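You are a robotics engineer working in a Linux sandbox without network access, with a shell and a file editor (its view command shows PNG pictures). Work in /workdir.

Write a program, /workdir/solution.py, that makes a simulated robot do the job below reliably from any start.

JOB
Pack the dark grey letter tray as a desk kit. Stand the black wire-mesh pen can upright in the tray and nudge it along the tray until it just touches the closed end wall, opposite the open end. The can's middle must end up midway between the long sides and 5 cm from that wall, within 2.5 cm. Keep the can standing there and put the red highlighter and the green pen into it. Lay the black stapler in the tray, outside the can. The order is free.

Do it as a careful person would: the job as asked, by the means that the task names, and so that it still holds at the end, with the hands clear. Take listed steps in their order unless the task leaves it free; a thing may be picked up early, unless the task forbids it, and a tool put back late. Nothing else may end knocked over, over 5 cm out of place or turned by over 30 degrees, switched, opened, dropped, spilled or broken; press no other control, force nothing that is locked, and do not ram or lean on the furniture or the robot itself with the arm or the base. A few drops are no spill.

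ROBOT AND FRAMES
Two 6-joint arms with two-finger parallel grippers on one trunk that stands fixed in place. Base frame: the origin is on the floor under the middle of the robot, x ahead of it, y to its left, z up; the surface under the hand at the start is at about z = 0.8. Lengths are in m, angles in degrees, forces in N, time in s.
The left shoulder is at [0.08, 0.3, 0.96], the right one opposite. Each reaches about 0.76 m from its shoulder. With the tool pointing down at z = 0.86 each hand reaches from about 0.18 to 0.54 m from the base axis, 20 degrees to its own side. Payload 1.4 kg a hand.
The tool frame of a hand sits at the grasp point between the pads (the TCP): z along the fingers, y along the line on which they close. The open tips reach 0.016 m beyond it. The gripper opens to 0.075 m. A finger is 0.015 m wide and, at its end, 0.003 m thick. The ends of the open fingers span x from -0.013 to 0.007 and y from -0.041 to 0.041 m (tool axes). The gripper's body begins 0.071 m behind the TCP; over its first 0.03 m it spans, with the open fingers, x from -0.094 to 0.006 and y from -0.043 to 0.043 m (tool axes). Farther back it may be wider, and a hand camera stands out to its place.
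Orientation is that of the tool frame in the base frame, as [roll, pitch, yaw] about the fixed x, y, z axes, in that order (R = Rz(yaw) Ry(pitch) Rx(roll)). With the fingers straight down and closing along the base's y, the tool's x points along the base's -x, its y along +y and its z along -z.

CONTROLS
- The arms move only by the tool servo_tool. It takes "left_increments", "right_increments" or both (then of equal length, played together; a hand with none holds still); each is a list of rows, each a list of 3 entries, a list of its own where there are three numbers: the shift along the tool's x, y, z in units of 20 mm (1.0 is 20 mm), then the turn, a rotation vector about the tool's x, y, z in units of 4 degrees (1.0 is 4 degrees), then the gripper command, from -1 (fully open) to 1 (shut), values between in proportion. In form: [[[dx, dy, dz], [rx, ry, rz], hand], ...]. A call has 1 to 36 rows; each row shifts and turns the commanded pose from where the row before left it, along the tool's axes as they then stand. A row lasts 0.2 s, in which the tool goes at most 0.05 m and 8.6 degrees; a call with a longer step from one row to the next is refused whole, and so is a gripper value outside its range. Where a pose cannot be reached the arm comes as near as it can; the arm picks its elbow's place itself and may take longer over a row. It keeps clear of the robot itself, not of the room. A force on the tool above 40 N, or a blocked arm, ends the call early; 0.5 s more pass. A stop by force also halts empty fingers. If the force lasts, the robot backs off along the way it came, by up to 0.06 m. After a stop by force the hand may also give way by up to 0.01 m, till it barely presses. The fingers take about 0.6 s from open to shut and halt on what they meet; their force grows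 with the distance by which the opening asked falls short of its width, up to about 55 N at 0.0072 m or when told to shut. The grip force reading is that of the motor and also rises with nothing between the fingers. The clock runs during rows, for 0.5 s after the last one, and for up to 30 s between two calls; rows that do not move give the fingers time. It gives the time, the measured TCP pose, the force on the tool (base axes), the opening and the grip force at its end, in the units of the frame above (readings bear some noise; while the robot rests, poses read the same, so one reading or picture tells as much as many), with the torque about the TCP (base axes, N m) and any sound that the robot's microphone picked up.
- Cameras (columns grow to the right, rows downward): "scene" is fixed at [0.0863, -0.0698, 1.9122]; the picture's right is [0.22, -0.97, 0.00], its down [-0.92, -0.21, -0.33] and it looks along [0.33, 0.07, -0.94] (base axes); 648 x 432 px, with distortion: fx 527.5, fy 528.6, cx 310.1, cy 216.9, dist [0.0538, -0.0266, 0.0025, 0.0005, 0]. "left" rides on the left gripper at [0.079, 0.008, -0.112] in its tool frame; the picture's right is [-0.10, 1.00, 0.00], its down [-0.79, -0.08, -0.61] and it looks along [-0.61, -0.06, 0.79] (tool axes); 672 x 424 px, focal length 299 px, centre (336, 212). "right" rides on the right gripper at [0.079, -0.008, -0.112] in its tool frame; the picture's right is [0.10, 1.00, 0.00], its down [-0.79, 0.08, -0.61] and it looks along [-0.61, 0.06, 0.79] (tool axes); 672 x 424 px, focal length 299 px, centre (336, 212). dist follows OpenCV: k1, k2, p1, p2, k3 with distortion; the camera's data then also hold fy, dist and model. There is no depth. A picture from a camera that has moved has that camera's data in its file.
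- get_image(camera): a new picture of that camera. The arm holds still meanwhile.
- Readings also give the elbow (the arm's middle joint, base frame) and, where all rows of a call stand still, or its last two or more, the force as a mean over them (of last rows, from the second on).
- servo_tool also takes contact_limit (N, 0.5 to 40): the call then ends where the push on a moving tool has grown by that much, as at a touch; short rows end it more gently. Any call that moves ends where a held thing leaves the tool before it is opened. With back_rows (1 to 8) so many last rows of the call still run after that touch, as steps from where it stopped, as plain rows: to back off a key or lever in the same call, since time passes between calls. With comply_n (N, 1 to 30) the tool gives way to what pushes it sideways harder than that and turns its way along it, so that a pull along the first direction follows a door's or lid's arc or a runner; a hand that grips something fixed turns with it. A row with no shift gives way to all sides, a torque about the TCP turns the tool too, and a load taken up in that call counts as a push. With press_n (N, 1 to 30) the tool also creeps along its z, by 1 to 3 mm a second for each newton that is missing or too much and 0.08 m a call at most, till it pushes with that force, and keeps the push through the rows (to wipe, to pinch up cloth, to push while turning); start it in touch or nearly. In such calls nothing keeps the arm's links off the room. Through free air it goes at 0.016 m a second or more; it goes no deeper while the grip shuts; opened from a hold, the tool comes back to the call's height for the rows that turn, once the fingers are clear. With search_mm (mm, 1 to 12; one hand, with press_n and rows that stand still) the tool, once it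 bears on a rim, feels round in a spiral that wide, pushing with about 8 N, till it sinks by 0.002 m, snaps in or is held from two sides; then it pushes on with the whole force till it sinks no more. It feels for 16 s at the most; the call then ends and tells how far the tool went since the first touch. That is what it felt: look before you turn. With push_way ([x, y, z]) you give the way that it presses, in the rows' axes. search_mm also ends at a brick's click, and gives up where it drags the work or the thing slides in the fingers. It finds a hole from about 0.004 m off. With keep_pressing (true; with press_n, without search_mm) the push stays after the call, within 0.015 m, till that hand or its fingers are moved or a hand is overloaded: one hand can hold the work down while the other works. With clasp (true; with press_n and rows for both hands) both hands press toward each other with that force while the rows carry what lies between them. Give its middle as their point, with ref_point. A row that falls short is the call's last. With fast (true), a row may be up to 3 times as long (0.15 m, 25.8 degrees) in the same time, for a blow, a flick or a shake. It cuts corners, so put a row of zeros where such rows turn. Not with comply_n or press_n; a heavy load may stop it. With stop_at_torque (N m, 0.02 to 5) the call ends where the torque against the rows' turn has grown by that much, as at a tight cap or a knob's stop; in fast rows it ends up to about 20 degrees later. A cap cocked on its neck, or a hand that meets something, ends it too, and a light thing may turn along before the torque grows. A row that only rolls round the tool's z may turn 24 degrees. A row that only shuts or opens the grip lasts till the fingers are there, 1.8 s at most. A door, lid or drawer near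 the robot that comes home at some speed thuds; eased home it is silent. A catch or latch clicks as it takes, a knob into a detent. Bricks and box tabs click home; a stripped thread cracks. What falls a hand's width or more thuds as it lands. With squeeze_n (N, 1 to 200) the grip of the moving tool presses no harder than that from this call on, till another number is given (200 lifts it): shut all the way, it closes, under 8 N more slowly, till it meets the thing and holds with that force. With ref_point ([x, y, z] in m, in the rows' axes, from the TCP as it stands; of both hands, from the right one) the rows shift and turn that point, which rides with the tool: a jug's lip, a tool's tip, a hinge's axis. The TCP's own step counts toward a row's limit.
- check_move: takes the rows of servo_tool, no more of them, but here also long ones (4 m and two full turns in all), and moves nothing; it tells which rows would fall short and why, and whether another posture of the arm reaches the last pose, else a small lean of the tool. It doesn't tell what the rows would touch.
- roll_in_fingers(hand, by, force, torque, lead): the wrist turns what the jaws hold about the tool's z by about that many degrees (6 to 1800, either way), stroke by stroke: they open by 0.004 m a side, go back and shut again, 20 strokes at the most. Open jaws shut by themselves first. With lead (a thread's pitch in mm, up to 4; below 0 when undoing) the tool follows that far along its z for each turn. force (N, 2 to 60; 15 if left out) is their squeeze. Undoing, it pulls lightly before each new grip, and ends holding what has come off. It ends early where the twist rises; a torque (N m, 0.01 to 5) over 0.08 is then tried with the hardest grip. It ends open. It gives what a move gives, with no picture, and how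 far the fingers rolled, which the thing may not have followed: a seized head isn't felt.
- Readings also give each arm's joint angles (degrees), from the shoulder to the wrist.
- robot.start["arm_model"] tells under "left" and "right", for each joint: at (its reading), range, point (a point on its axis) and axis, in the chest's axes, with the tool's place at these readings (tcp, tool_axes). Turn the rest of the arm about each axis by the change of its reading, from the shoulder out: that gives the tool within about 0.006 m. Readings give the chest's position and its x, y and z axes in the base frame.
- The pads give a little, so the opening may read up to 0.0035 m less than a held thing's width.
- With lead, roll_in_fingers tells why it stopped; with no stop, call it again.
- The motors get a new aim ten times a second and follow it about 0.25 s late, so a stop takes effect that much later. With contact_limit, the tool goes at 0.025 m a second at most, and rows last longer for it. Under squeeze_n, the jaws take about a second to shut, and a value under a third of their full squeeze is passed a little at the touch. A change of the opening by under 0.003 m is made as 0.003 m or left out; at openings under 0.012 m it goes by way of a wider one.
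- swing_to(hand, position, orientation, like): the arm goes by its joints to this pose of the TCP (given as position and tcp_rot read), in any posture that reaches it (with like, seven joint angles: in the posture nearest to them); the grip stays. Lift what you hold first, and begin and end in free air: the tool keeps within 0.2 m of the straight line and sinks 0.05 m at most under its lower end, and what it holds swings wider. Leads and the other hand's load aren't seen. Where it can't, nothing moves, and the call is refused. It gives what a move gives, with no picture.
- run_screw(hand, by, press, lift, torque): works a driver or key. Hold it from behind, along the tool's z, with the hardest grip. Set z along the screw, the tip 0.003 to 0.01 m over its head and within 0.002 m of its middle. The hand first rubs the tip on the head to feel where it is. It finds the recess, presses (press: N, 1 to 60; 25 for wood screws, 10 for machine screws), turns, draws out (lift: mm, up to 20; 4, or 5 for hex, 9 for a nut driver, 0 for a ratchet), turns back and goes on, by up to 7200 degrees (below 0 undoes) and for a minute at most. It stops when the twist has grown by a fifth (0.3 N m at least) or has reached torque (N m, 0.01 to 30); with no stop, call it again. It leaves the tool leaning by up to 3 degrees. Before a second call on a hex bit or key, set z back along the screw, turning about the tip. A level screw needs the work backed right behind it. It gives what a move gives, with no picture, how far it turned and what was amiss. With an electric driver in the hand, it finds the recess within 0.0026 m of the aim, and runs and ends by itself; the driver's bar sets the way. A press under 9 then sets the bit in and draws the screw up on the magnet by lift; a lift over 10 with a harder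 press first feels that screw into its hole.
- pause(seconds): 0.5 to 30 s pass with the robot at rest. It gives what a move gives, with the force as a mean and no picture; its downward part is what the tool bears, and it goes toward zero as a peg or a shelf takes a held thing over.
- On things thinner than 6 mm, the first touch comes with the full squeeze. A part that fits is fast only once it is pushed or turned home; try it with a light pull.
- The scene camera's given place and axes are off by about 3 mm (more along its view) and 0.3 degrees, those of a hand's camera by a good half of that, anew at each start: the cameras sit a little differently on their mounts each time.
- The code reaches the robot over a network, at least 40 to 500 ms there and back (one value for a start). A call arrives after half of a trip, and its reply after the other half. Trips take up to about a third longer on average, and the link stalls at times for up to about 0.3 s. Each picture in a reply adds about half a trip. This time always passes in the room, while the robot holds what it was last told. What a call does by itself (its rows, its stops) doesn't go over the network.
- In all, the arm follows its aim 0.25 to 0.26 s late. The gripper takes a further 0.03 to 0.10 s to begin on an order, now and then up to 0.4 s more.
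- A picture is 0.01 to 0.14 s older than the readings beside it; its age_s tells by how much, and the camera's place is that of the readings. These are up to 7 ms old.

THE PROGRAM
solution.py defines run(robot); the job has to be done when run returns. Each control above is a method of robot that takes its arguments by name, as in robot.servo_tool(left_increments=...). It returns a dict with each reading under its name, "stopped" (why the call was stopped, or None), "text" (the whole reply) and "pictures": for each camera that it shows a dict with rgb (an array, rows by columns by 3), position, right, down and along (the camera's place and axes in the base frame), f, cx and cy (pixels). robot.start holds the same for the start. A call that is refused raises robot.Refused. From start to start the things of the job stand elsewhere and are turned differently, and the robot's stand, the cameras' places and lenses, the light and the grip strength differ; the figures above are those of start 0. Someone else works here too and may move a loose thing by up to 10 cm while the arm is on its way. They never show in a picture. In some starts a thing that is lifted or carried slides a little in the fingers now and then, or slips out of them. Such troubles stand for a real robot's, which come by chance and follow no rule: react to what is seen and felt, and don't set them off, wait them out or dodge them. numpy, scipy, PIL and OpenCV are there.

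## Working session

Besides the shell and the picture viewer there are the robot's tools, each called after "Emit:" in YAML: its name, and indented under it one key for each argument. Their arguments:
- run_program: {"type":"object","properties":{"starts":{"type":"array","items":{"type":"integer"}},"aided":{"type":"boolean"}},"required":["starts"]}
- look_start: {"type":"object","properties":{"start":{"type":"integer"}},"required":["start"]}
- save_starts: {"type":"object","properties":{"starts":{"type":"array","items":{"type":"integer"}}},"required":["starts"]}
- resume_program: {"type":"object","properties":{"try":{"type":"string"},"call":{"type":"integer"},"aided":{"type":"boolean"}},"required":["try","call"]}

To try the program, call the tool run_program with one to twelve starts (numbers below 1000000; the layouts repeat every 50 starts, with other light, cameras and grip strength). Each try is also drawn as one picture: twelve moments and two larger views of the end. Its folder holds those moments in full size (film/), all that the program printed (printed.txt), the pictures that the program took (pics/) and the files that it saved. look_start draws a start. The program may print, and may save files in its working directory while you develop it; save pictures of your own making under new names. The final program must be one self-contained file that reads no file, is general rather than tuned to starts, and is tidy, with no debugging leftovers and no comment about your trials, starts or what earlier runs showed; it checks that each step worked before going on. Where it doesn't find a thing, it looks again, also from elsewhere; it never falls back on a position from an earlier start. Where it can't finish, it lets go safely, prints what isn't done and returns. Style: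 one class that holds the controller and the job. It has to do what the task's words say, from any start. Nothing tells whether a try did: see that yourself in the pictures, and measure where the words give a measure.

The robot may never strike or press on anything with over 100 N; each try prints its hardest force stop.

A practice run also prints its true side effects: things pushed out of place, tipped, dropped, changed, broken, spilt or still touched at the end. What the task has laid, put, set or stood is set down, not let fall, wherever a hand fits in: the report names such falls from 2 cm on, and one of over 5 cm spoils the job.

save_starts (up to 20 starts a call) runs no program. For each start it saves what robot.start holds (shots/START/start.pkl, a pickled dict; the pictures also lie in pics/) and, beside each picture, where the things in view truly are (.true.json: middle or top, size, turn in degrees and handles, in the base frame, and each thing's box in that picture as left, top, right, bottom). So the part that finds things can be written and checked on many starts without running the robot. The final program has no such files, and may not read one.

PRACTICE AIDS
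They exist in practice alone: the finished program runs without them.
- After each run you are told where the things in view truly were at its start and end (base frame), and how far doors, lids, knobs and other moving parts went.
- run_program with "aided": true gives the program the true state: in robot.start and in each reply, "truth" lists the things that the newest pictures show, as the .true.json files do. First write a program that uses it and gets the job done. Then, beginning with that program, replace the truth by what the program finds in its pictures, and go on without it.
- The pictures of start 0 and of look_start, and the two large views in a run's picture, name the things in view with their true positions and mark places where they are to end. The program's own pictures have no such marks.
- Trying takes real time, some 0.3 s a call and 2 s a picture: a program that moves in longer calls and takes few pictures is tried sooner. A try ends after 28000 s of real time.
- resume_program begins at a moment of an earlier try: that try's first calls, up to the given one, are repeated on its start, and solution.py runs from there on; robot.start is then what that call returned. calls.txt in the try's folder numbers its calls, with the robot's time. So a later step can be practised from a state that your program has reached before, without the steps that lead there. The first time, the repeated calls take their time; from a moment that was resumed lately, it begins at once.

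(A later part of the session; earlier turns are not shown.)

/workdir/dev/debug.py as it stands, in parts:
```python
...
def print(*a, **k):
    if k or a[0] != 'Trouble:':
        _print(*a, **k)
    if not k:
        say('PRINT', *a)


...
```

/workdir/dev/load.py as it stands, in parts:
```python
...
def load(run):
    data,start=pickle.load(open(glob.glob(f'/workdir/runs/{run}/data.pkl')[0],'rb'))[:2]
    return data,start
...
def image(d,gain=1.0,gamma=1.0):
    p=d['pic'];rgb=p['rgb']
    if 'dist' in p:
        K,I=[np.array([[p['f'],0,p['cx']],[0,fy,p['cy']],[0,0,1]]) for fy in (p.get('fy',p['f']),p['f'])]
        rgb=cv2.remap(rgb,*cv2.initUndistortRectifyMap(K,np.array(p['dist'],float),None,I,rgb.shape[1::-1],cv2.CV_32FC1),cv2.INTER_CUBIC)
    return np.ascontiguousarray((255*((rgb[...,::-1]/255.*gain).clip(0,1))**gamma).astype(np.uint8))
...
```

```bash
cd /workdir && cat src/e_tail.py; cat dev/build.sh dev/ev.sh dev/lg.sh dev/preset.sh; cat dev/debug.py; cat dev/ed.py; cat dev/load.py
```

```text
    # ------------------------------------------------------------------ the job

    def in_tray(self, points):
        """Which points lie over the tray's floor."""
        if 'tray' not in self.things:
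            return False
        return (np.abs(apply(inv(self.things['tray']), points)[..., :2]) < TRAY_INSIDE).all(-1)

    def check(self, name, place, reach, hands=2):
        """Looks for a thing around a place with the hand cameras, first in the views that this survey has taken."""
        if any(self.locate(view, name, place, reach) for view in self.close_ups):
            return True
        around = np.vstack([circle(0.09, 0, 12), circle(0.04, 0.03, 8), circle(0.05, 0.11, 6)])
        for arm in sorted(self.arms, key=lambda arm: norm(place - arm.root))[:hands]:
            self.travel(arm, self.viewpoint(arm, name, place + around))
            self.close_ups.append(self.sight(arm, 'tray', alone=True))
            self.park(arm)
            if self.locate(self.close_ups[-1], name, place, reach):
                return True
        return False

    def find(self, scene, name):
        """Finds a thing anew. A hand has to see it where one missed it before or where the scene camera sees poorly."""
        def place():
            return ground(name, self.things[name])

        def dim():
            return name in ('can', 'stapler') and (self.in_tray(place()) or not upright(self.things[name]))

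        before, wrong = dict(self.things), []
        if name in before and dim() and self.check(name, place(), 0.08):
            return
        while len(wrong) < 3 and self.locate(scene, name, wrong=wrong):
            if not (dim() or self.doubted(name)) or self.check(name, place(), 0.08):
                return
            wrong.append(place())
            self.things = dict(before)
        if name in before and self.check(name, place(), 0.15):
            return
        self.things.pop(name, None)
        self.done.discard(name)
        if self.tries['search', name] < 3:
            self.tries['search', name] += 1
            any(self.check(name, np.array([x, y, TABLE]), 0.18, 1) for x in (0.4, 0.62) for y in (0, 0.25, -0.25))

    def calibrate(self):
        """Shows the tray to both hands, to learn where they truly are and which of its ends is closed."""
        views = [self.look()]
        for arm in self.arms:
            toward = bearing(spot(self.things['tray']) - arm.root)
            for side in (-1, 1):
                near = np.array([toward + 12 * side, 20 + 10 * side, 85, 40 - 15 * side, -15 * side, 25 * side])
                views.append(self.show(arm, 'tray', near))
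            self.park(arm)
        frames = [fit.frame for view in views for fit in self.search(view, 'tray')[:2]]
        best = max(frames, key=lambda frame: sum(self.refine(view, 'tray', frame, 0.008, 2).whole for view in views))
        if norm(apply(best, [[0.1, 0, 0]]) - apply(self.things['tray'], [[0.1, 0, 0]])) > 0.02:
            self.things['tray'] = self.refine(views[0], 'tray', best, 0.008, 2).frame
            for arm in self.arms:
                arm.doubt = arm.doubt + np.diag(OFFSET_SPREAD ** 2) / 2

    def packed(self, name):
        """Whether a thing is in the tray as the job wants it: the can upright and the stapler with both its ends."""
        if name not in self.things:
            return False
        frame, end = self.things[name], 0.067 * (name == 'stapler')
        return np.all(self.in_tray(apply(frame, [[-end, 0, 0], [end, 0, 0]]))) and (name in PENS or upright(frame))

    def check_nudge(self, given):
        """Strikes out the nudge unless the can is at the closed end. `given` is how far the tray has just moved along.

        A small gap may be an error of the view, the more likely after each push and most if the tray gave way to one.
        """
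        if 'nudge' in self.done and 0.002 < given < 0.03:
            self.unseen_gap = 5 * TOUCH
        if 'can' not in self.done or not self.can_is_home():
            self.done.discard('nudge')
        elif 'nudge' in self.done:
            self.unseen_gap = max(self.unseen_gap, 3 * TOUCH)

    def survey(self):
        """Finds all things anew, with the arms out of the way, and strikes out the steps that no longer hold."""
        for arm in self.arms:
            self.park(arm)
        scene, self.close_ups = self.look(), []
        for name in LOOKS:
            self.find(scene, name)
            if not self.packed(name):
                self.done.discard(name)
        if 'tray' not in self.things:
            raise RuntimeError('the tray was not found')
        fits = {name: self.refine(scene, name, frame, 0.004, 2) for name, frame in self.resting().items()}
        self.check_nudge(spot(inv(self.fits.get('tray', fits['tray']).frame) @ fits['tray'].frame)[0])
        self.fits = fits
        self.front = self.front or min(spot(frame)[0] for frame in self.things.values())
        self.first_places = {**self.things, **self.first_places}
        self.map_clutter(scene)

    def recover(self):
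        """Takes up from where the arms stand, and frees the hands after a trouble."""
        for arm in self.arms:
            arm.angles, arm.lag = self.measure(arm), np.zeros(6)
        for arm in self.arms:
            if arm.load:
                self.set_aside(arm)
            elif arm.width == 0:
                self.jaws(arm, 0.045)

    def next_step(self):
        """The first step that is still open and can be tried, or None."""
        for step in self.steps:
            ready = (step in self.things or step == 'nudge') and (step in ('can', 'stapler') or 'can' in self.done)
            if ready and step not in self.done and self.tries[step] < 8:
                return step
        return None

    def work(self):
        """Looks at the table and does the first open step. Returns whether there was one."""
        self.recover()
        self.survey()
        step = self.next_step() if self.tries['calibration'] else 'calibration'
        if step is None:
            return False
        self.tries[step] += 1
        if step == 'calibration':
            self.calibrate()
        elif step == 'nudge':
            self.nudge()
        else:
            self.move(step)
        return True

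    def run(self):
        """Works till no step is left to try, clears the hands and tells what is not done."""
        troubles = (RuntimeError, ValueError, LookupError, self.robot.Refused)
        for _ in range(30):
            try:
                if not self.work():
                    break
            except troubles as trouble:
                print('Trouble:', trouble)
        try:
            self.recover()
            for arm in self.arms:
                self.park(arm)
        except troubles as trouble:
            print('Trouble:', trouble)
        left = [step for step in STEPS if step not in self.done]
        print('Not done: ' + ', '.join(left) if left else 'The desk kit is packed.')


def run(robot):
    DeskKit(robot).run()
#!/bin/sh
cd /workdir; cat src/a_head.py src/b_motion.py src/c_vision.py src/d_job.py src/e_tail.py > solution.py
[ "$1" = debug ] && cat dev/debug.py >> solution.py
python3 -c "import ast;ast.parse(open('solution.py').read())"; wc -l solution.py
#!/bin/sh
# events only
for d in /workdir/runs/$1_start*; do echo "== $(basename $d)"; grep -h "^PRINT Tr\|STOP\|MOVED.*letter\|^NUDGE\|pushed_to\|FALLEN\|Traceback\|Error" $d/log.txt | sed 's/PRINT Trouble: //; s/was stopped: stopped in/STOP/; s/the held thing left the tool.*/slip/; s/time:.*//; s/MOVED\(.*\)letter tray.*by/tray\1/; s/yaw.*//' | cut -c1-100 | tr -s ' ' | tr '\n' ';'; echo; grep "^SURVEY" $d/log.txt | tail -1 | sed 's/.*can in tray/   end/'; done
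#!/bin/sh
# brief log: lg.sh run_start [from] [to]
grep -v '^    #' /workdir/runs/$1/log.txt | grep -v '^  sight\|released' | sed "s/\['.*'\]//; s/PRINT Trouble: //; s/time:.*//; s/was stopped: stopped in/STOP/; s/the held thing left the tool.*/slip/; s/before held-err.*after//; s/held-err//" | uniq | sed -n "${2:-1},${3:-999}p" | cut -c1-190
#!/bin/sh
# preset.sh layout done... : debug build that resumes with these steps done
cd /workdir; dev/build.sh debug; L=$1; shift
python3 - "$L" "$@" <<'P'
import sys;sys.path.insert(0,'dev')
from load import *
from tab import truth
T=true_things(truth(int(sys.argv[1])))
s=open('solution.py').read()
s=s.replace("PRESET = {}","PRESET = dict(done=set(%r), front=%r, first_places={k: np.array(v) for k, v in %r.items()})"%(sys.argv[2:],float(min(spot(f)[0] for f in T.values())),{k:v.round(4).tolist() for k,v in T.items()}))
s=s.replace("        vars(s).update(PRESET)\n","        vars(s).update(PRESET)\n        s.things = s.true()\n")
open('solution.py','w').write(s)
P


PRESET = {}
SABOTAGE = {}
import pickle, traceback, time as _time
NAMES = {'can': 'pen pot', 'highlighter': 'highlighter', 'pen': 'pen', 'stapler': 'stapler'}
np.set_printoptions(suppress=True, linewidth=200, precision=3)
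LOG = open('log.txt', 'w')


def say(*a):
    print(*a, file=LOG, flush=True)


def mm(v):
    return '[%s]' % ' '.join('%.0f' % x for x in np.asarray(v) * 1e3)


class Tap:
    def __init__(s, robot):
        s.r, s.start, s.truth, s.calls, s.last, s.time = robot, robot.start, {}, 0, None, 0
        s.held, s.Refused = None, robot.Refused
        s.note(robot.start)
        if 'arm_model' not in s.start or len(s.start.get('pictures', {})) < 3:
            s.start = dict(robot.start, arm_model={'left': {'point': [[0.06, 0.3, -0.0409], [0.08, 0.3, 0.0], [0.08, 0.3, 0.0], [0.1986, 0.3003, 0.2359], [0.4409, 0.3008, 0.1658], [0.4811, 0.3009, 0.0921], [0.4419, 0.3006, 0.0565]]}, 'right': {'point': [[0.06, -0.3, -0.0409], [0.08, -0.2999, 0.0], [0.08, -0.2999, 0.0], [0.1993, -0.2993, 0.2355], [0.4412, -0.2982, 0.1641], [0.4797, -0.2981, 0.0896], [0.4398, -0.2985, 0.0548]]}})
            s.start['pictures'] = {c: s.get_image(camera=c)['pictures'][c] for c in ('scene', 'left', 'right')}

    def note(s, reply):
        s.last = reply
        s.time = reply.get('time', s.time)
        for t in reply.get('truth', []):
            old = s.truth.get(t['name'])
            s.truth[t['name']] = t
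            if old and t['name'] != s.held and t['name'] not in ('stapler arm', 'top letter tray'):
                a, b = [np.array(v.get('centre', v.get('top'))) for v in (old, t)]
                if norm(a - b) > 0.0018:
                    say('  MOVED #%d' % s.calls, t['name'], mm(a), 'by', mm(b - a), 'yaw', old.get('yaw'), t.get('yaw'), 'tilt', t.get('tilt'))
        return reply

    def __getattr__(s, name):
        def call(**k):
            s.calls += 1
            return s.note(getattr(s.r, name)(**k))
        return call


class Debug(DeskKit):
    def __init__(s, robot):
        s.data, s.moves = [], []
        DeskKit.__init__(s, Tap(robot))
        vars(s).update(PRESET)

    def true(s):
        T, out = s.robot.truth, {}
        t = T.get('letter tray') or T.get('top letter tray')
        if t:
            c = t.get('centre', t.get('top'))
            out['tray'] = pose(c[0], c[1], 0.8, t['yaw'] + 90)
        for n, k in NAMES.items():
            if k in T:
                out[n] = pose(*T[k]['centre'][:2], T[k]['foot_top_z'][0], T[k]['yaw'])
        return out

    def tell(s, name):
        t = s.robot.truth.get(NAMES.get(name, 'letter tray'))
        return t and '%s yaw %s tilt %s foot %s' % (mm(t.get('centre', t.get('top'))), t.get('yaw'), t.get('tilt'), t.get('foot_top_z', [0])[0])

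    def err(s, name, frame):
        T = s.true()
        if name not in T:
            return ''
        return mm((spot(frame) - spot(T[name]))[:2]) + ('' if name == 'can' else '%+.0f' % bearing((inv(T[name]) @ frame)[:3, 0]))

    def where(s):
        return '<'.join(f.name for f in traceback.extract_stack()[-3:-9:-1] if f.name not in ('follow', 'slide', 'run', '<module>', 'command', 'sight', 'look', 'move'))[:32]

    def look(s, arm=None):
        view = DeskKit.look(s, arm)
        cam = arm.name if arm else 'scene'
        tag = traceback.extract_stack()[-2].name
        if tag != 'viewpoint':
            s.data.append(dict(cam=cam, call=s.robot.calls, pic=s.robot.last['pictures'][cam], truth=dict(s.robot.truth), reading={k: v for k, v in s.reading.items() if k not in ('pictures', 'truth', 'text')},
                               things=dict(s.things), done=set(s.done), tag=tag, target=getattr(s, 'target', None), where=s.where(), held=s.held() if tag == 'sight_load' else None,
                               arms=[dict(offset=a.offset.copy(), doubt=a.doubt.copy(), sighted=a.sighted, load=a.load and dict(vars(a.load))) for a in s.arms]))
        return view

    def held(s):
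        return getattr(s, 'last_load', None)

    def held_err(s, arm, grasp):
        n = arm.load.name
        if NAMES[n] not in s.robot.truth:
            return ''
        t, f = s.robot.truth[NAMES[n]], s.forward(arm, s.measure(arm)) @ inv(grasp)
        c = apply(f, [[0, 0, {'can': 0.049, 'stapler': 0.016, 'pen': 0.005, 'highlighter': 0.0085}[n]]])[0]
        if n in PENS:
            return 'held-err %s slope %.0f/%.0f' % (mm(c - t['centre']), np.degrees(np.arcsin(abs(f[2, 0]))), np.degrees(np.arcsin(np.clip((t['foot_top_z'][1] - t['foot_top_z'][0] - 0.6 * SIZES[n][1]) / SIZES[n][0], 0, 1))))
        return 'held-err %s tilt %.0f/%s' % (mm(c - t['centre']), np.degrees(np.arccos(f[2, 2].clip(-1, 1))), t.get('tilt'))

    def command(s, arm, rows, **k):
        s.robot.held = arm.load and NAMES[arm.load.name]
        try:
            DeskKit.command(s, arm, rows, **k)
        except RuntimeError:
            say('  STOP #%d' % s.robot.calls, s.where(), s.reading['text'][:300].replace('\n', ' | '))
            raise
        m, w = s.forward(arm, s.measure(arm)), s.forward(arm, arm.angles)
        s.moves.append(dict(arm=arm.name, call=s.robot.calls, aim=s.inverse(arm, arm.aim), got=s.inverse(arm, s.read_tool(arm)), slack=arm.slack.copy(), lag=arm.lag.copy(), want=arm.angles - arm.offset, rows=len(rows),
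                            tag=s.where(), load=arm.load and dict(vars(arm.load)), truth=dict(s.robot.truth), joints=s.reading[arm.name + '_joint angles'], force=s.reading[arm.name + '_contact_force']))
        o = '    #%d t%.0f %s %s n%d at %s e%s a%.1f F%s w%.4f' % (s.robot.calls, s.robot.time, arm.name[0], s.where(), len(rows), mm(spot(m)), mm(spot(m) - spot(w)),
                                                  np.degrees(Rotation.from_matrix((inv(w) @ m)[:3, :3]).magnitude()), mm(np.array(s.reading[arm.name + '_contact_force']) / 1e3), s.reading[arm.name + '_opening'])
        extra = s.reading['text'].split('time:')[0].strip()
        say(o, s.held_err(arm, arm.load.grasp) if arm.load else '', extra[:200] if extra not in ('', 'done') else '')

    def travel(s, arm, goal):
        n = arm.load and arm.load.name
        if SABOTAGE.get(n) and getattr(s, 'final', False):
            SABOTAGE[n] -= 1
            share = np.random.default_rng().uniform(*SABOTAGE['share'])
            keep = DeskKit.follow
            s.follow = lambda arm, path, pace: keep(s, arm, path[:int(share * len(path)) + 1], pace)
            try:
                DeskKit.travel(s, arm, goal)
            finally:
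                del s.follow
            say('  SABOTAGE', n, '%.2f' % share, s.tell(n))
            s.unload(arm)
            s.jaws(arm, 0.06 if n == 'stapler' else 0.035)
            s.jaws(arm, arm.width)
            say('  SABOTAGED', n, s.tell(n))
            raise RuntimeError('sabotage')
        DeskKit.travel(s, arm, goal)

    def put(s, arm, stands):
        s.final = stands is None
        try:
            DeskKit.put(s, arm, stands)
        finally:
            s.final = False

    def sight(s, arm, target, **k):
        before = s.forward(arm, s.measure(arm))
        s.target = target, k
        view = DeskKit.sight(s, arm, target, **k)
        say('  sight #%d' % s.robot.calls, arm.name[0], s.where(), view.angles.round().astype(int), 'off', arm.offset.round(1), 'jump', mm(spot(s.forward(arm, s.measure(arm))) - spot(before)),
            ' '.join('%s%s %.2f/%.1f%s' % ('*' * (n == target), n[:3], f.score, f.seen, s.err(n, s.things[n])) for n, f in view.fits.items()))
        return view

    def sight_load(s, arm):
        s.last_load = dict(vars(arm.load))
        try:
            r = DeskKit.sight_load(s, arm)
        finally:
            d = inv(arm.load.grasp) @ s.last_load['grasp']
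            say('  load #%d' % s.robot.calls, arm.load.name, '%.2f/%.1f' % (s.judged.score, s.judged.seen), 'change', mm(spot(d)), Rotation.from_matrix(d[:3, :3]).as_euler('xyz', degrees=True).round(), 'before', s.held_err(arm, s.last_load['grasp']), 'after', s.held_err(arm, arm.load.grasp))
        return r

    def judge(s, *a):
        s.judged = DeskKit.judge(s, *a)
        return s.judged

    def find_resting(s, *a):
        s.fit = DeskKit.find_resting(s, *a)
        return s.fit

    def locate(s, view, name, *a, **k):
        ok = DeskKit.locate(s, view, name, *a, **k)
        f = s.things.get(name)
        s.located.append('%s%s %s' % (name[:3], '^' * view.close, ('%.2f/%.1f%s%s' % (s.fit.score, s.fit.seen, s.err(name, f if upright(f) else f @ pose(z=0.049)), '' if upright(f) else ' FALLEN %.0f' % bearing(f[:3, 2])) if s.fit else 'in can') if ok else '-'))
        return ok

    def plan(s, name, **k):
        p = DeskKit.plan(s, name, **k)
        if not np.isfinite(p.cost):
            say('PLAN', name, 'inf')
            return p
        say('PLAN', name, [key for key in HOLDS if HOLDS[key] is p.hold][0].replace(name, '') + p.arm.name, round(p.cost, 1), 'stand', None if p.stands is None else mm(spot(p.stands[0])))
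        return p

    def place(s, name):
        return spot(inv(s.things['tray']) @ s.things[name])

    def push_can(s, p, start):
        say('NUDGE from', mm(s.place('can')), p.arm.name[0], round(p.cost, 1), 'w%.0f' % (p.width * 1e3), 'a%.0f' % (p.aside * 1e3))
        say('  push', s.inverse(p.arm, p.tool).round(), mm(spot(p.tool)))
        DeskKit.push_can(s, p, start)

    def shortfall(s, push):
        r = DeskKit.shortfall(s, push)
        say('  pushed_to %.1f' % (-r * 1e3))
        return r

    def land(s, arm, poses, press):
        r = DeskKit.land(s, arm, poses, press)
        say('  landed %.0f' % (r * 1e3))
        return r

    def release(s, arm, way):
        n = arm.load.name
        say('  release', n, s.tell(n))
        DeskKit.release(s, arm, way)
        say('  released', n, s.tell(n))

    def recover(s):
        DeskKit.recover(s)

    def survey(s):
        s.located = []
        try:
            DeskKit.survey(s)
        finally:
            T = s.true()
            say('SURVEY #%d' % s.robot.calls, ' | '.join(s.located), sorted(s.done), 'can in tray', mm(s.place('can')) if 'can' in s.things and 'tray' in s.things else '', 'true', mm(spot(inv(T['tray']) @ T['can'])) if 'can' in T and 'tray' in T else '')


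_print = print


def print(*a, **k):
    if k or a[0] != 'Trouble:':
        _print(*a, **k)
    if not k:
        say('PRINT', *a)


def run(robot):
    job = Debug(robot)
    try:
        job.run()
    except Exception:
        say(traceback.format_exc())
        print(traceback.format_exc()[-600:])
    finally:
        pickle.dump((job.data, dict(job.robot.start), job.moves), open('data.pkl', 'wb'))
def rep(f,a,b):
    s=open(f).read();assert s.count(a)==1,(a,s.count(a));open(f,'w').write(s.replace(a,b))
def cut(f,a,b,new):
    s=open(f).read();i=s.index(a);j=s.index(b,i) if b else len(s);open(f,'w').write(s[:i]+new+s[j:])
H='src/a_head.py';M='src/b_motion.py';V='src/c_vision.py';J='src/d_job.py';T='src/e_tail.py'
import sys,pickle,glob,time;sys.path.insert(0,'/workdir/dev')
exec(''.join(open('/workdir/src/'+f).read() for f in('a_head.py','b_motion.py','c_vision.py','d_job.py','e_tail.py')))
from mont import mont
np.set_printoptions(suppress=True,linewidth=200,precision=3)
NAMES={'can':'pen pot','highlighter':'highlighter','pen':'pen','stapler':'stapler'}
def true_things(T):
    out={}
    t=T.get('letter tray') or T.get('top letter tray')
    if t: c=t.get('centre',t.get('top'));out['tray']=pose(c[0],c[1],0.8,t['yaw']+90)
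    for n,k in NAMES.items():
        if k in T: c=T[k]['centre'];out[n]=pose(c[0],c[1],T[k]['foot_top_z'][0],T[k]['yaw'])
    return out
def load(run):
    data,start=pickle.load(open(glob.glob(f'/workdir/runs/{run}/data.pkl')[0],'rb'))[:2]
    return data,start
def restore(start,d,kit=None,calib=True):
    """A DeskKit in the state of record d and the view."""
    r=Record(start=start,get_image=lambda camera:{'pictures':{camera:d['pic']}})
    s=kit or DeskKit(r);s.robot=r
    s.reading=d['reading'];s.things=dict(d['things']);s.done=set(d.get('done',d.get('packed')))
    for a,v in zip(s.arms,d['arms']):
        if calib: a.offset=v['offset'].copy();a.doubt=v.get('doubt',a.doubt);a.sighted=v.get('sighted')
        a.load=v['load'] and Record(**v['load']);a.angles=s.measure(a)
    arm={'left':s.arms[0],'right':s.arms[1]}.get(d['cam'])
    return s,arm,s.look(arm)
def image(d,gain=1.0,gamma=1.0):
    p=d['pic'];rgb=p['rgb']
    if 'dist' in p:
        K,I=[np.array([[p['f'],0,p['cx']],[0,fy,p['cy']],[0,0,1]]) for fy in (p.get('fy',p['f']),p['f'])]
        rgb=cv2.remap(rgb,*cv2.initUndistortRectifyMap(K,np.array(p['dist'],float),None,I,rgb.shape[1::-1],cv2.CV_32FC1),cv2.INTER_CUBIC)
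    return np.ascontiguousarray((255*((rgb[...,::-1]/255.*gain).clip(0,1))**gamma).astype(np.uint8))
def draw(s,im,view,name,frame,col,k=1):
    px=s.trace(view,s.outlines[name],frame[None])[0][0]
    for p in px:
        if np.abs(p).max()<3000: cv2.circle(im,tuple(np.round((p+0.5)*k-0.5).astype(int)),1,col,-1)
```

```bash
cd /workdir && grep -v '^    #' runs/029_start106/log.txt | head -60 | cut -c1-220; grep '^    #' runs/029_start106/log.txt | sed -n 8,45p | cut -c1-200
```

```text
SURVEY #5 tra 0.80/1.0[-3 2]+0 | can 0.46/1.0[-2 2] | sta 0.65/1.0[-4 -0]+1 | hig 0.59/1.0[-4 0]+0 | pen 0.62/1.0[-2 1]+1 [] can in tray [-220 232 -0] true [-219 232 0]
  sight #9 l show<calibrate<work [-27  12  78  51  16 -33] off [-0.7 -0.6  0.2  0.5  0.9  4.5] jump [-7 3 2] *tra 0.56/0.9[-3 3]+0 can 0.58/1.0[-1 0]
  sight #12 l show<calibrate<work [-14  31  78  29 -18  22] off [-0.5 -0.5  0.5 -0.3  0.8  4.7] jump [1 1 -1] *tra 0.58/0.8[-3 5]+0 can 0.27/0.6[-1 -1] sta 0.52/0.2[-4 -1]+0 hig 0.68/0.9[-4 1]+0 pen 0.55/1.0[-1 1]+1
  sight #16 r show<calibrate<work [ 19  12  75  45   6 -26] off [-0.8 -0.9  0.   0.5  0.3  5.2] jump [-7 -5 4] *tra 0.73/0.9[-3 4]+0 sta 0.79/0.3[-3 1]+1
  sight #19 r show<calibrate<work [ 34  29  73  30 -10  14] off [ 0.4 -0.7  1.2 -1.1 -1.4  6.4] jump [-6 7 -5] *tra 0.47/0.9[-3 3]+0 can 0.62/0.8[0 -1]
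SURVEY #21 tra 0.80/1.0[-3 2]+0 | can 0.46/1.0[-2 2] | sta 0.65/1.0[-4 -0]+1 | hig 0.59/1.0[-4 0]+1 | pen 0.62/1.0[-2 1]+1 [] can in tray [-220 232 0] true [-219 232 0]
PLAN can right 4.4 stand None
  sight #25 r show<approach<pick<work [  6  37  69  21  -8 -30] off [ 0.1 -0.7  1.  -0.8 -0.9  7.1] jump [0 -1 -1] tra 0.56/0.6[-3 2]+0 *can 0.60/0.9[-2 1]
  sight #29 r descend<pick<work [  3  71  33   3 -14  -2] off [ 0.6 -1.   1.5  0.7 -0.8  7. ] jump [-1 5 -5] *can 0.64/0.7[-3 1]
  sight #31 r descend<pick<work [  3  72  34   1 -14  -2] off [ 0.7 -0.8  1.5 -0.2 -0.9  6.9] jump [3 1 1] *can 0.55/0.6[-5 1]
  landed -1
  MOVED #34 pen pot [789 -258 849] by [13 -8 1] yaw 173.0 158.0 tilt 2
  load #36 can 0.14/0.4 change [0 0 -0] [0. 0. 0.] before held-err [-13 7 8] tilt 0/0 after held-err [-13 7 8] tilt 0/0
PRINT Trouble: the can is not in the fingers
  landed 15
  release can [819 -266 854] yaw 152.0 tilt 7 foot 0.798
  MOVED #44 pen pot [819 -266 854] by [3 4 -5] yaw 152.0 156.0 tilt 0
  released can [821 -263 849] yaw 156.0 tilt 0 foot 0.8
SURVEY #47 tra 0.80/1.0[-3 2]+0 | can 0.45/1.0[-2 2] | sta 0.66/1.0[-5 -0]+1 | hig 0.59/1.0[-4 0]+1 | pen 0.63/1.0[-2 1]+1 [] can in tray [-248 217 0] true [-248 216 0]
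PLAN can inf
PRINT Trouble: found no way to move the can
SURVEY #48 tra 0.80/1.0[-4 2]+0 | can 0.45/1.0[-2 2] | sta 0.65/1.0[-4 -0]+1 | hig 0.59/1.0[-4 0]+0 | pen 0.62/1.0[-2 1]+1 [] can in tray [-248 216 -0] true [-248 216 0]
PLAN can inf
PRINT Trouble: found no way to move the can
SURVEY #49 tra 0.80/1.0[-3 2]+0 | can 0.45/1.0[-2 2] | sta 0.65/1.0[-5 -0]+1 | hig 0.58/1.0[-4 0]+0 | pen 0.62/1.0[-2 1]+1 [] can in tray [-248 216 0] true [-248 216 0]
PLAN can inf
PRINT Trouble: found no way to move the can
SURVEY #50 tra 0.80/1.0[-3 2]+0 | can 0.45/1.0[-2 2] | sta 0.65/1.0[-4 -0]+0 | hig 0.58/1.0[-4 0]+0 | pen 0.62/1.0[-2 1]+1 [] can in tray [-248 216 0] true [-248 216 0]
PLAN can inf
PRINT Trouble: found no way to move the can
SURVEY #51 tra 0.80/1.0[-3 2]+0 | can 0.45/1.0[-1 2] | sta 0.65/1.0[-4 -0]+1 | hig 0.58/1.0[-4 0]+0 | pen 0.62/1.0[-2 1]+1 [] can in tray [-248 216 0] true [-248 216 0]
PLAN can inf
PRINT Trouble: found no way to move the can
SURVEY #52 tra 0.80/1.0[-4 2]+0 | can 0.45/1.0[-2 2] | sta 0.65/1.0[-4 -0]+1 | hig 0.59/1.0[-4 0]+0 | pen 0.63/1.0[-2 1]+1 [] can in tray [-248 217 0] true [-248 216 0]
PLAN can inf
PRINT Trouble: found no way to move the can
SURVEY #53 tra 0.81/1.0[-3 2]+0 | can 0.45/1.0[-2 2] | sta 0.65/1.0[-5 -0]+1 | hig 0.59/1.0[-4 0]+0 | pen 0.63/1.0[-2 1]+1 [] can in tray [-248 217 0] true [-248 216 0]
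PLAN can inf
PRINT Trouble: found no way to move the can
SURVEY #54 tra 0.80/1.0[-4 2]+0 | can 0.45/1.0[-1 2] | sta 0.65/1.0[-5 -0]+1 | hig 0.59/1.0[-4 0]+0 | pen 0.63/1.0[-2 1]+1 [] can in tray [-248 216 -0] true [-248 216 0]
PLAN stapler left 1.7 stand None
  sight #58 l show<approach<pick<work [-38  13 104  34  37 -20] off [-0.4 -0.2  0.2 -0.   0.8  4.7] jump [0 -1 -1] tra 0.55/0.6[-4 2]+0 can 0.23/0.2[-1 2] *sta 0.65/0.8[-5 0]-0 pen 0.55/1.0[-2 1]+0
  sight #62 l descend<pick<work [-40  16 114  14  25 -35] off [-0.4 -0.2  0.   0.3  0.8  4.8] jump [-1 0 0] tra 0.35/0.6[-4 2]+0 can 0.48/0.3[-1 1] *sta 0.32/0.8[-5 0]-1 hig 0.65/0.4[-3 1]+1 pen 0.61/1.0[-3 1]+0
  sight #64 l descend<pick<work [-39  18 117   7  24 -34] off [-0.4 -0.1  0.   0.3  0.6  4.9] jump [-0 -1 -0] tra 0.29/0.6[-4 2]+0 can 0.48/0.2[-1 1] *sta 0.35/0.8[-5 -1]-2 hig 0.66/0.4[-3 1]+1 pen 0.63/1.0[-3 2]+0
  landed 0
  load #68 stapler 0.63/1.0 change [-0 0 0] [0. 0. 0.] before held-err [-4 2 0] tilt 3/2 after held-err [-4 2 0] tilt 3/2
  sight #71 l show<approach<put<put<work [-19  55  32  36  -2  -4] off [-0.4 -0.2  0.1  0.6  0.8  4.8] jump [-1 1 -0] *tra 0.46/0.5[-4 3]+0 can 0.55/1.0[-1 1]
  load #73 stapler 0.63/1.0 change [-0 0 0] [0. 0. 0.] before held-err [-4 3 2] tilt 4/5 after held-err [-4 3 2] tilt 4/5
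  sight #75 l descend<put<put<work [-19  65  31  35   1  -6] off [-0.4 -0.1  0.1  0.4  0.6  4.9] jump [0 -1 -1] *tra 0.74/0.5[-4 3]+0 can 0.31/0.9[-0 0]
  sight #77 l descend<put<put<work [-18  67  35  33   1  -6] off [-0.4 -0.1  0.1  0.5  0.6  4.9] jump [-1 -0 -1] *tra 0.61/0.4[-4 3]+0 can 0.48/0.7[-0 0]
  landed -1
  release stapler [706 81 820] yaw -16.0 tilt 1 foot 0.804
  released stapler [706 80 820] yaw -16.0 tilt 0 foot 0.804
  sight #86 l check<find<survey<survey<work [-20  28  65  48   3  -7] off [-0.1 -0.5  0.2 -0.1  0.2  4.5] jump [2 1 4] *tra 0.74/0.8[-3 1]+0
SURVEY #87 tra 0.81/1.0[-4 2]+0 | can 0.45/1.0[-2 2] | sta^ 0.47/0.8[-3 -2]-4 | hig 0.59/1.0[-4 0]+0 | pen 0.63/1.0[-2 1]+1 ['stapler'] can in tray [-247 217 0] true [-248 216 0]
PRINT Not done: can, nudge, highlighter, pen
    #15 t46 r travel<travel<show<calibrate<wor n26 at [504 -146 1100] e[-1 -1 0] a0.5 F[-2 0 0] w0.0749  
    #18 t50 r travel<travel<show<calibrate<wor n9 at [521 -11 1010] e[-0 1 1] a0.4 F[-1 -1 1] w0.0749  
    #20 t58 r travel<travel<park<calibrate<wor n29 at [199 -513 1039] e[-1 -2 0] a0.3 F[1 2 1] w0.0749  
    #22 t78 r jaws<pick<work n2 at [198 -513 1038] e[-1 1 -1] a0.4 F[3 -0 2] w0.0519  
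    #24 t84 r travel<travel<show<approach<pick n25 at [648 -276 995] e[-1 1 -2] a0.3 F[-7 -1 -0] w0.0519  
    #26 t88 r travel<travel<approach<pick n11 at [780 -296 978] e[-2 -1 -1] a0.6 F[-6 -1 1] w0.0519  
    #28 t91 r descend<pick<work n5 at [789 -296 944] e[1 -1 1] a0.5 F[4 0 1] w0.0519  
    #30 t94 r descend<pick<work n5 at [788 -295 914] e[-1 0 -5] a0.4 F[-14 -0 1] w0.0519  
    #32 t96 r land<land<descend<pick n4 at [787 -296 903] e[-1 0 2] a0.2 F[10 0 -2] w0.0519  
    #33 t98 r land<land<descend<pick n4 at [788 -296 888] e[1 0 -1] a0.2 F[-16 -0 2] w0.0519  
    #34 t101 r jaws<pick<work n2 at [792 -299 896] e[3 -3 7] a1.6 F[-1 0 2] w0.0070  
    #35 t103 r withdraw<pick<work n9 at [781 -298 962] e[-2 -2 -16] a2.9 F[12 0 -0] w0.0070 held-err [-13 7 8] tilt 0/0 
    #37 t106 r withdraw<rise<set_aside<recover n7 at [769 -299 1009] e[-4 -1 -16] a2.3 F[17 1 1] w0.0070 held-err [-13 9 7] tilt 4/4 
    #39 t111 r travel<travel<set_down<set_aside n4 at [782 -297 978] e[-1 -1 -1] a0.2 F[-17 -1 -3] w0.0070 held-err [-14 8 6] tilt 3/3 
    #40 t113 r descend<set_down<set_aside<recov n5 at [787 -295 945] e[1 1 3] a0.5 F[-15 -1 -2] w0.0066 held-err [-16 8 8] tilt 2/4 
    #41 t114 r descend<set_down<set_aside<recov n5 at [787 -295 916] e[-0 1 -3] a0.4 F[-4 -0 0] w0.0020 held-err [-25 11 14] tilt 0/4 
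    #42 t116 r land<land<descend<set_down n4 at [788 -296 905] e[1 -0 4] a0.2 F[-6 -1 -0] w0.0020 held-err [-24 9 14] tilt 0/4 
    #43 t118 r land<land<descend<set_down n6 at [794 -296 904] e[7 -0 23] a3.8 F[-7 0 2] w0.0020 held-err [-26 8 10] tilt 4/7 
    #44 t119 r jaws<release<release<set_down<se n2 at [793 -296 900] e[6 -1 19] a3.7 F[-4 1 2] w0.0363  
    #45 t122 r withdraw<release<release<set_dow n9 at [783 -296 976] e[-0 0 5] a1.1 F[-4 0 -2] w0.0363  
    #46 t130 r travel<travel<park<survey<survey n31 at [203 -517 1040] e[-1 -4 2] a0.5 F[0 2 -2] w0.0363  
    #55 t205 l jaws<pick<work n2 at [204 510 1041] e[-0 -0 0] a0.3 F[2 0 1] w0.0698  
    #57 t212 l travel<travel<show<approach<pick n22 at [418 130 953] e[1 -2 -1] a0.2 F[1 -1 1] w0.0698  
    #59 t215 l travel<travel<approach<pick n7 at [413 69 932] e[-2 3 -1] a0.5 F[0 -1 1] w0.0698  
    #61 t218 l descend<pick<work n5 at [415 64 896] e[-0 -2 -1] a0.3 F[-1 -0 3] w0.0698  
    #63 t221 l descend<pick<work n5 at [417 68 872] e[1 2 -0] a0.4 F[-1 -0 2] w0.0698  
    #65 t225 l land<land<descend<pick n4 at [414 63 854] e[-1 -2 0] a0.3 F[-0 1 3] w0.0698  
    #66 t226 l land<land<descend<pick n4 at [417 68 842] e[2 3 0] a0.3 F[0 -1 2] w0.0698  
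    #67 t228 l jaws<pick<work n2 at [416 68 842] e[-1 -0 -0] a0.1 F[-1 1 2] w0.0355  
    #68 t231 l withdraw<pick<work n9 at [410 73 921] e[-6 5 -11] a2.8 F[0 0 -5] w0.0355 held-err [-4 2 0] tilt 3/2 
    #70 t236 l travel<travel<show<approach<put n19 at [672 81 1013] e[-5 1 -6] a1.5 F[-3 1 -2] w0.0355 held-err [-3 2 3] tilt 12/13 
    #72 t239 l travel<travel<approach<put<put n6 at [673 89 930] e[0 -1 -8] a0.5 F[-15 4 -6] w0.0355 held-err [-4 3 2] tilt 4/5 
    #74 t242 l descend<put<put n4 at [680 88 909] e[4 -1 7] a1.1 F[10 -4 0] w0.0355 held-err [-3 3 2] tilt 4/4 
    #76 t245 l descend<put<put n6 at [675 91 871] e[-1 2 -7] a1.0 F[-4 1 -3] w0.0355 held-err [-4 2 2] tilt 1/2 
    #78 t247 l land<land<descend<put n3 at [678 88 867] e[1 -1 7] a0.3 F[18 -5 -3] w0.0355 held-err [-4 -0 2] tilt 2/3 
    #79 t249 l land<land<descend<put n6 at [679 88 847] e[2 -1 5] a1.2 F[7 -3 1] w0.0355 held-err [-3 -0 2] tilt 3/1 
    #80 t250 l jaws<release<release<put<put n2 at [683 86 850] e[6 -3 8] a2.4 F[4 -2 1] w0.0585  
    #81 t253 l withdraw<release<release<put n9 at [681 88 955] e[8 -3 23] a4.0 F[8 -3 1] w0.0585  
```

```bash
cd /workdir && grep -h "  load #.* can " runs/02[4-9]_*/log.txt | awk '{print $4}' | cut -d/ -f1 | sort -n | uniq -c | head -60; grep -l "can is not in the fingers" runs/*/log.txt runs/*/printed.txt | sort | uniq | head -40
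```

```text
      1 -0.05
      1 -0.03
      1 -0.02
      1 -0.00
      2 0.01
      1 0.02
      3 0.03
      1 0.04
      2 0.07
      1 0.09
      1 0.10
      1 0.11
      1 0.12
      1 0.14
      1 0.15
      1 0.16
      3 0.18
      2 0.19
      1 0.20
      1 0.21
      1 0.22
      2 0.24
      1 0.28
      2 0.29
      1 0.31
      1 0.33
      2 0.36
      1 0.39
      1 0.42
      2 0.43
      2 0.44
      1 0.46
      2 0.47
      1 0.48
      2 0.49
      2 0.50
      3 0.51
      2 0.52
      4 0.53
      1 0.55
      1 0.56
      1 0.59
      1 0.60
      1 0.62
      4 0.64
      2 0.71
      2 0.73
      1 0.80
      1 0.86
runs/029_start106/log.txt
```

```bash
cd /workdir && export OMP_NUM_THREADS=1 OPENBLAS_NUM_THREADS=1 && cat > dev/v106.py <<'P'
from load import *
data,start=load('029_start106')
ims=[]
for d in data:
    if d['call'] in (29,31,36):
        print(d['call'],d['tag'],d['truth']['pen pot'])
        ims.append(image(d,1.0,0.7))
cv2.imwrite('/workdir/dev/o.png',np.vstack([np.hstack(ims[:2]),np.hstack([ims[2],ims[2]*0])]))
P
cd dev && python3 v106.py; grep -h "  load #.* can " ../runs/02[4-9]_*/log.txt | awk '$4+0<0.3' | cut -c1-170; grep -H "  load #.* can " ../runs/02[4-9]_*/log.txt | awk '$5+0<0.3' | cut -c1-190
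```

```text
29 sight {'name': 'pen pot', 'centre': [0.789, -0.258, 0.849], 'size': [0.08, 0.08, 0.098], 'yaw': 173.0, 'tilt': 0, 'foot_top_z': [0.8, 0.898]}
31 sight {'name': 'pen pot', 'centre': [0.789, -0.258, 0.849], 'size': [0.08, 0.08, 0.098], 'yaw': 173.0, 'tilt': 0, 'foot_top_z': [0.8, 0.898]}
36 sight_load {'name': 'pen pot', 'centre': [0.791, -0.267, 0.914], 'size': [0.08, 0.08, 0.098], 'yaw': 157.0, 'tilt': 0, 'foot_top_z': [0.864, 0.963]}
  load #37 can 0.01/0.5 change [-5 1 -13] [-0. -5. -3.] before held-err [11 -0 -9] tilt 3/7 after held-err [9 0 5] tilt 9/7
  load #36 can 0.03/0.4 change [-5 -1 4] [ 4. -7.  2.] before held-err [1 13 4] tilt 1/7 after held-err [10 2 6] tilt 8/7
  load #42 can 0.28/0.5 change [-2 1 6] [-8. -3. -5.] before held-err [2 4 4] tilt 0/3 after held-err [4 5 2] tilt 3/3
  load #36 can 0.29/0.5 change [2 2 3] [ 2. -6.  1.] before held-err [-4 5 8] tilt 2/3 after held-err [1 4 4] tilt 8/3
  load #42 can 0.18/0.5 change [-0 2 2] [4. 2. 1.] before held-err [-0 0 5] tilt 1/6 after held-err [-2 2 6] tilt 3/6
  load #36 can 0.07/0.5 change [-9 1 -4] [ 6. -2. -1.] before held-err [12 6 -16] tilt 3/5 after held-err [14 5 -3] tilt 7/5
  load #73 can 0.20/0.6 change [-4 1 -0] [ 4. -5.  1.] before held-err [-2 -1 -1] tilt 2/3 after held-err [1 -2 3] tilt 3/3
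  load #36 can 0.24/0.5 change [-7 1 1] [ 1. -5.  1.] before held-err [-2 1 -3] tilt 3/9 after held-err [3 -3 2] tilt 9/9
  load #36 can 0.03/0.6 change [-4 1 -4] [ 6. -2.  4.] before held-err [2 -1 -9] tilt 1/4 after held-err [-0 -1 -1] tilt 3/4
  load #86 can 0.16/0.5 change [-2 0 -1] [ 1. -3.  1.] before held-err [3 -16 -1] tilt 1/3 after held-err [5 -17 1] tilt 2/3
  load #37 can 0.07/0.5 change [-15 -3 -12] [ -4. -16.   0.] before held-err [14 -2 -27] tilt 27/44 after held-err [11 -3 -5] tilt 43/44
  load #37 can 0.18/0.5 change [-2 0 11] [ 3. -9.  4.] before held-err [-19 10 3] tilt 0/10 after held-err [1 8 2] tilt 9/10
  load #43 can 0.15/0.5 change [8 -2 -6] [ 4. -8. -0.] before held-err [-10 -2 9] tilt 8/17 after held-err [-8 -6 4] tilt 16/17
  load #49 can 0.22/0.5 change [-2 3 3] [-6. 14. -8.] before held-err [-12 -7 5] tilt 9/13 after held-err [-25 -12 5] tilt 6/13
  load #55 can -0.03/0.4 change [-6 1 -4] [ 5. -7.  2.] before held-err [-29 -13 0] tilt 5/28 after held-err [-23 -10 7] tilt 12/28
  load #86 can -0.05/0.5 change [3 -2 6] [-7. -0. -3.] before held-err [-7 -5 9] tilt 4/4 after held-err [3 -6 5] tilt 4/4
  load #36 can 0.19/0.5 change [-8 2 5] [4. 3. 3.] before held-err [-3 -1 -9] tilt 8/14 after held-err [1 -1 -7] tilt 5/14
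  load #210 can 0.18/0.5 change [-0 0 1] [ 2.  1. -1.] before held-err [-6 -5 -3] tilt 90/89 after held-err [-5 -4 -3] tilt 91/89
  load #217 can 0.29/0.5 change [1 0 3] [ 1. -1.  1.] before held-err [1 5 3] tilt 0/4 after held-err [2 6 1] tilt 1/4
  load #36 can 0.21/0.5 change [-6 -2 3] [ 3. -1.  3.] before held-err [1 -3 -2] tilt 1/1 after held-err [9 -8 0] tilt 0/1
  load #36 can 0.14/0.4 change [0 0 -0] [0. 0. 0.] before held-err [-13 7 8] tilt 0/0 after held-err [-13 7 8] tilt 0/0
  load #36 can 0.24/0.5 change [2 -4 -2] [-4.  1. -1.] before held-err [-4 1 -2] tilt 5/7 after held-err [-10 2 -1] tilt 4/7
  load #36 can 0.01/0.5 change [-5 3 1] [-0. -2. -2.] before held-err [-1 -5 -2] tilt 1/2 after held-err [6 -5 1] tilt 1/2
  load #37 can 0.12/0.5 change [-1 -1 -2] [ 0. -3. -1.] before held-err [-1 4 -1] tilt 2/4 after held-err [1 4 2] tilt 5/4
  load #77 can 0.19/0.6 change [-1 0 -2] [-0. -3.  1.] before held-err [0 2 -4] tilt 1/1 after held-err [3 2 -0] tilt 2/1
  load #36 can 0.02/0.6 change [-2 1 -7] [ 7. -3.  3.] before held-err [-1 3 -9] tilt 5/8 after held-err [-5 -1 1] tilt 9/8
  load #36 can 0.03/0.5 change [-3 -2 2] [ 0. -5.  1.] before held-err [-5 3 0] tilt 2/2 after held-err [2 1 2] tilt 3/2
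  load #50 can 0.11/0.5 change [-5 -2 3] [-5. -2. -2.] before held-err [1 6 -4] tilt 4/5 after held-err [3 3 -1] tilt 6/5
  load #37 can 0.09/0.5 change [-6 -0 4] [ 2. -3.  2.] before held-err [4 9 1] tilt 1/5 after held-err [14 7 5] tilt 5/5
  load #36 can 0.04/0.5 change [-6 -1 1] [ 0. -5. -2.] before held-err [-2 -8 -3] tilt 5/9 after held-err [6 -4 2] tilt 10/9
  load #36 can -0.00/0.5 change [-3 2 1] [ 5. -7.  2.] before held-err [-4 1 2] tilt 2/3 after held-err [-1 3 4] tilt 5/3
  load #37 can 0.10/0.5 change [-0 0 -7] [-1. -3. -0.] before held-err [7 -8 -4] tilt 4/5 after held-err [4 -7 2] tilt 7/5
  load #37 can -0.02/0.5 change [-5 -4 1] [ -2. -12.  -0.] before held-err [-5 20 -1] tilt 8/17 after held-err [-2 11 3] tilt 20/17
../runs/026_start25/log.txt:  load #37 can 0.01/0.5 change [-5 1 -13] [-0. -5. -3.] before held-err [11 -0 -9] tilt 3/7 after held-err [9 0 5] tilt 9/7
../runs/026_start32/log.txt:  load #36 can 0.03/0.4 change [-5 -1 4] [ 4. -7.  2.] before held-err [1 13 4] tilt 1/7 after held-err [10 2 6] tilt 8/7
../runs/026_start32/log.txt:  load #42 can 0.28/0.5 change [-2 1 6] [-8. -3. -5.] before held-err [2 4 4] tilt 0/3 after held-err [4 5 2] tilt 3/3
../runs/026_start35/log.txt:  load #36 can 0.29/0.5 change [2 2 3] [ 2. -6.  1.] before held-err [-4 5 8] tilt 2/3 after held-err [1 4 4] tilt 8/3
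../runs/026_start35/log.txt:  load #42 can 0.18/0.5 change [-0 2 2] [4. 2. 1.] before held-err [-0 0 5] tilt 1/6 after held-err [-2 2 6] tilt 3/6
../runs/026_start36/log.txt:  load #36 can 0.07/0.5 change [-9 1 -4] [ 6. -2. -1.] before held-err [12 6 -16] tilt 3/5 after held-err [14 5 -3] tilt 7/5
../runs/026_start36/log.txt:  load #73 can 0.20/0.6 change [-4 1 -0] [ 4. -5.  1.] before held-err [-2 -1 -1] tilt 2/3 after held-err [1 -2 3] tilt 3/3
../runs/026_start38/log.txt:  load #36 can 0.24/0.5 change [-7 1 1] [ 1. -5.  1.] before held-err [-2 1 -3] tilt 3/9 after held-err [3 -3 2] tilt 9/9
../runs/026_start39/log.txt:  load #36 can 0.03/0.6 change [-4 1 -4] [ 6. -2.  4.] before held-err [2 -1 -9] tilt 1/4 after held-err [-0 -1 -1] tilt 3/4
../runs/026_start76/log.txt:  load #86 can 0.16/0.5 change [-2 0 -1] [ 1. -3.  1.] before held-err [3 -16 -1] tilt 1/3 after held-err [5 -17 1] tilt 2/3
../runs/026_start77/log.txt:  load #37 can 0.07/0.5 change [-15 -3 -12] [ -4. -16.   0.] before held-err [14 -2 -27] tilt 27/44 after held-err [11 -3 -5] tilt 43/44
../runs/028_start106/log.txt:  load #37 can 0.18/0.5 change [-2 0 11] [ 3. -9.  4.] before held-err [-19 10 3] tilt 0/10 after held-err [1 8 2] tilt 9/10
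../runs/028_start106/log.txt:  load #43 can 0.15/0.5 change [8 -2 -6] [ 4. -8. -0.] before held-err [-10 -2 9] tilt 8/17 after held-err [-8 -6 4] tilt 16/17
../runs/028_start106/log.txt:  load #49 can 0.22/0.5 change [-2 3 3] [-6. 14. -8.] before held-err [-12 -7 5] tilt 9/13 after held-err [-25 -12 5] tilt 6/13
../runs/028_start106/log.txt:  load #55 can -0.03/0.4 change [-6 1 -4] [ 5. -7.  2.] before held-err [-29 -13 0] tilt 5/28 after held-err [-23 -10 7] tilt 12/28
../runs/028_start106/log.txt:  load #86 can -0.05/0.5 change [3 -2 6] [-7. -0. -3.] before held-err [-7 -5 9] tilt 4/4 after held-err [3 -6 5] tilt 4/4
../runs/028_start113/log.txt:  load #36 can 0.19/0.5 change [-8 2 5] [4. 3. 3.] before held-err [-3 -1 -9] tilt 8/14 after held-err [1 -1 -7] tilt 5/14
../runs/028_start113/log.txt:  load #210 can 0.18/0.5 change [-0 0 1] [ 2.  1. -1.] before held-err [-6 -5 -3] tilt 90/89 after held-err [-5 -4 -3] tilt 91/89
../runs/028_start113/log.txt:  load #217 can 0.29/0.5 change [1 0 3] [ 1. -1.  1.] before held-err [1 5 3] tilt 0/4 after held-err [2 6 1] tilt 1/4
../runs/028_start126/log.txt:  load #36 can 0.21/0.5 change [-6 -2 3] [ 3. -1.  3.] before held-err [1 -3 -2] tilt 1/1 after held-err [9 -8 0] tilt 0/1
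../runs/029_start106/log.txt:  load #36 can 0.14/0.4 change [0 0 -0] [0. 0. 0.] before held-err [-13 7 8] tilt 0/0 after held-err [-13 7 8] tilt 0/0
../runs/029_start113/log.txt:  load #36 can 0.24/0.5 change [2 -4 -2] [-4.  1. -1.] before held-err [-4 1 -2] tilt 5/7 after held-err [-10 2 -1] tilt 4/7
../runs/029_start126/log.txt:  load #36 can 0.01/0.5 change [-5 3 1] [-0. -2. -2.] before held-err [-1 -5 -2] tilt 1/2 after held-err [6 -5 1] tilt 1/2
../runs/029_start152/log.txt:  load #37 can 0.12/0.5 change [-1 -1 -2] [ 0. -3. -1.] before held-err [-1 4 -1] tilt 2/4 after held-err [1 4 2] tilt 5/4
../runs/029_start152/log.txt:  load #77 can 0.19/0.6 change [-1 0 -2] [-0. -3.  1.] before held-err [0 2 -4] tilt 1/1 after held-err [3 2 -0] tilt 2/1
../runs/029_start154/log.txt:  load #36 can 0.02/0.6 change [-2 1 -7] [ 7. -3.  3.] before held-err [-1 3 -9] tilt 5/8 after held-err [-5 -1 1] tilt 9/8
../runs/029_start158/log.txt:  load #36 can 0.03/0.5 change [-3 -2 2] [ 0. -5.  1.] before held-err [-5 3 0] tilt 2/2 after held-err [2 1 2] tilt 3/2
../runs/029_start159/log.txt:  load #50 can 0.11/0.5 change [-5 -2 3] [-5. -2. -2.] before held-err [1 6 -4] tilt 4/5 after held-err [3 3 -1] tilt 6/5
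../runs/029_start165/log.txt:  load #37 can 0.09/0.5 change [-6 -0 4] [ 2. -3.  2.] before held-err [4 9 1] tilt 1/5 after held-err [14 7 5] tilt 5/5
../runs/029_start167/log.txt:  load #36 can 0.04/0.5 change [-6 -1 1] [ 0. -5. -2.] before held-err [-2 -8 -3] tilt 5/9 after held-err [6 -4 2] tilt 10/9
../runs/029_start171/log.txt:  load #36 can -0.00/0.5 change [-3 2 1] [ 5. -7.  2.] before held-err [-4 1 2] tilt 2/3 after held-err [-1 3 4] tilt 5/3
../runs/029_start175/log.txt:  load #37 can 0.10/0.5 change [-0 0 -7] [-1. -3. -0.] before held-err [7 -8 -4] tilt 4/5 after held-err [4 -7 2] tilt 7/5
../runs/029_start182/log.txt:  load #37 can -0.02/0.5 change [-5 -4 1] [ -2. -12.  -0.] before held-err [-5 20 -1] tilt 8/17 after held-err [-2 11 3] tilt 20/17
```

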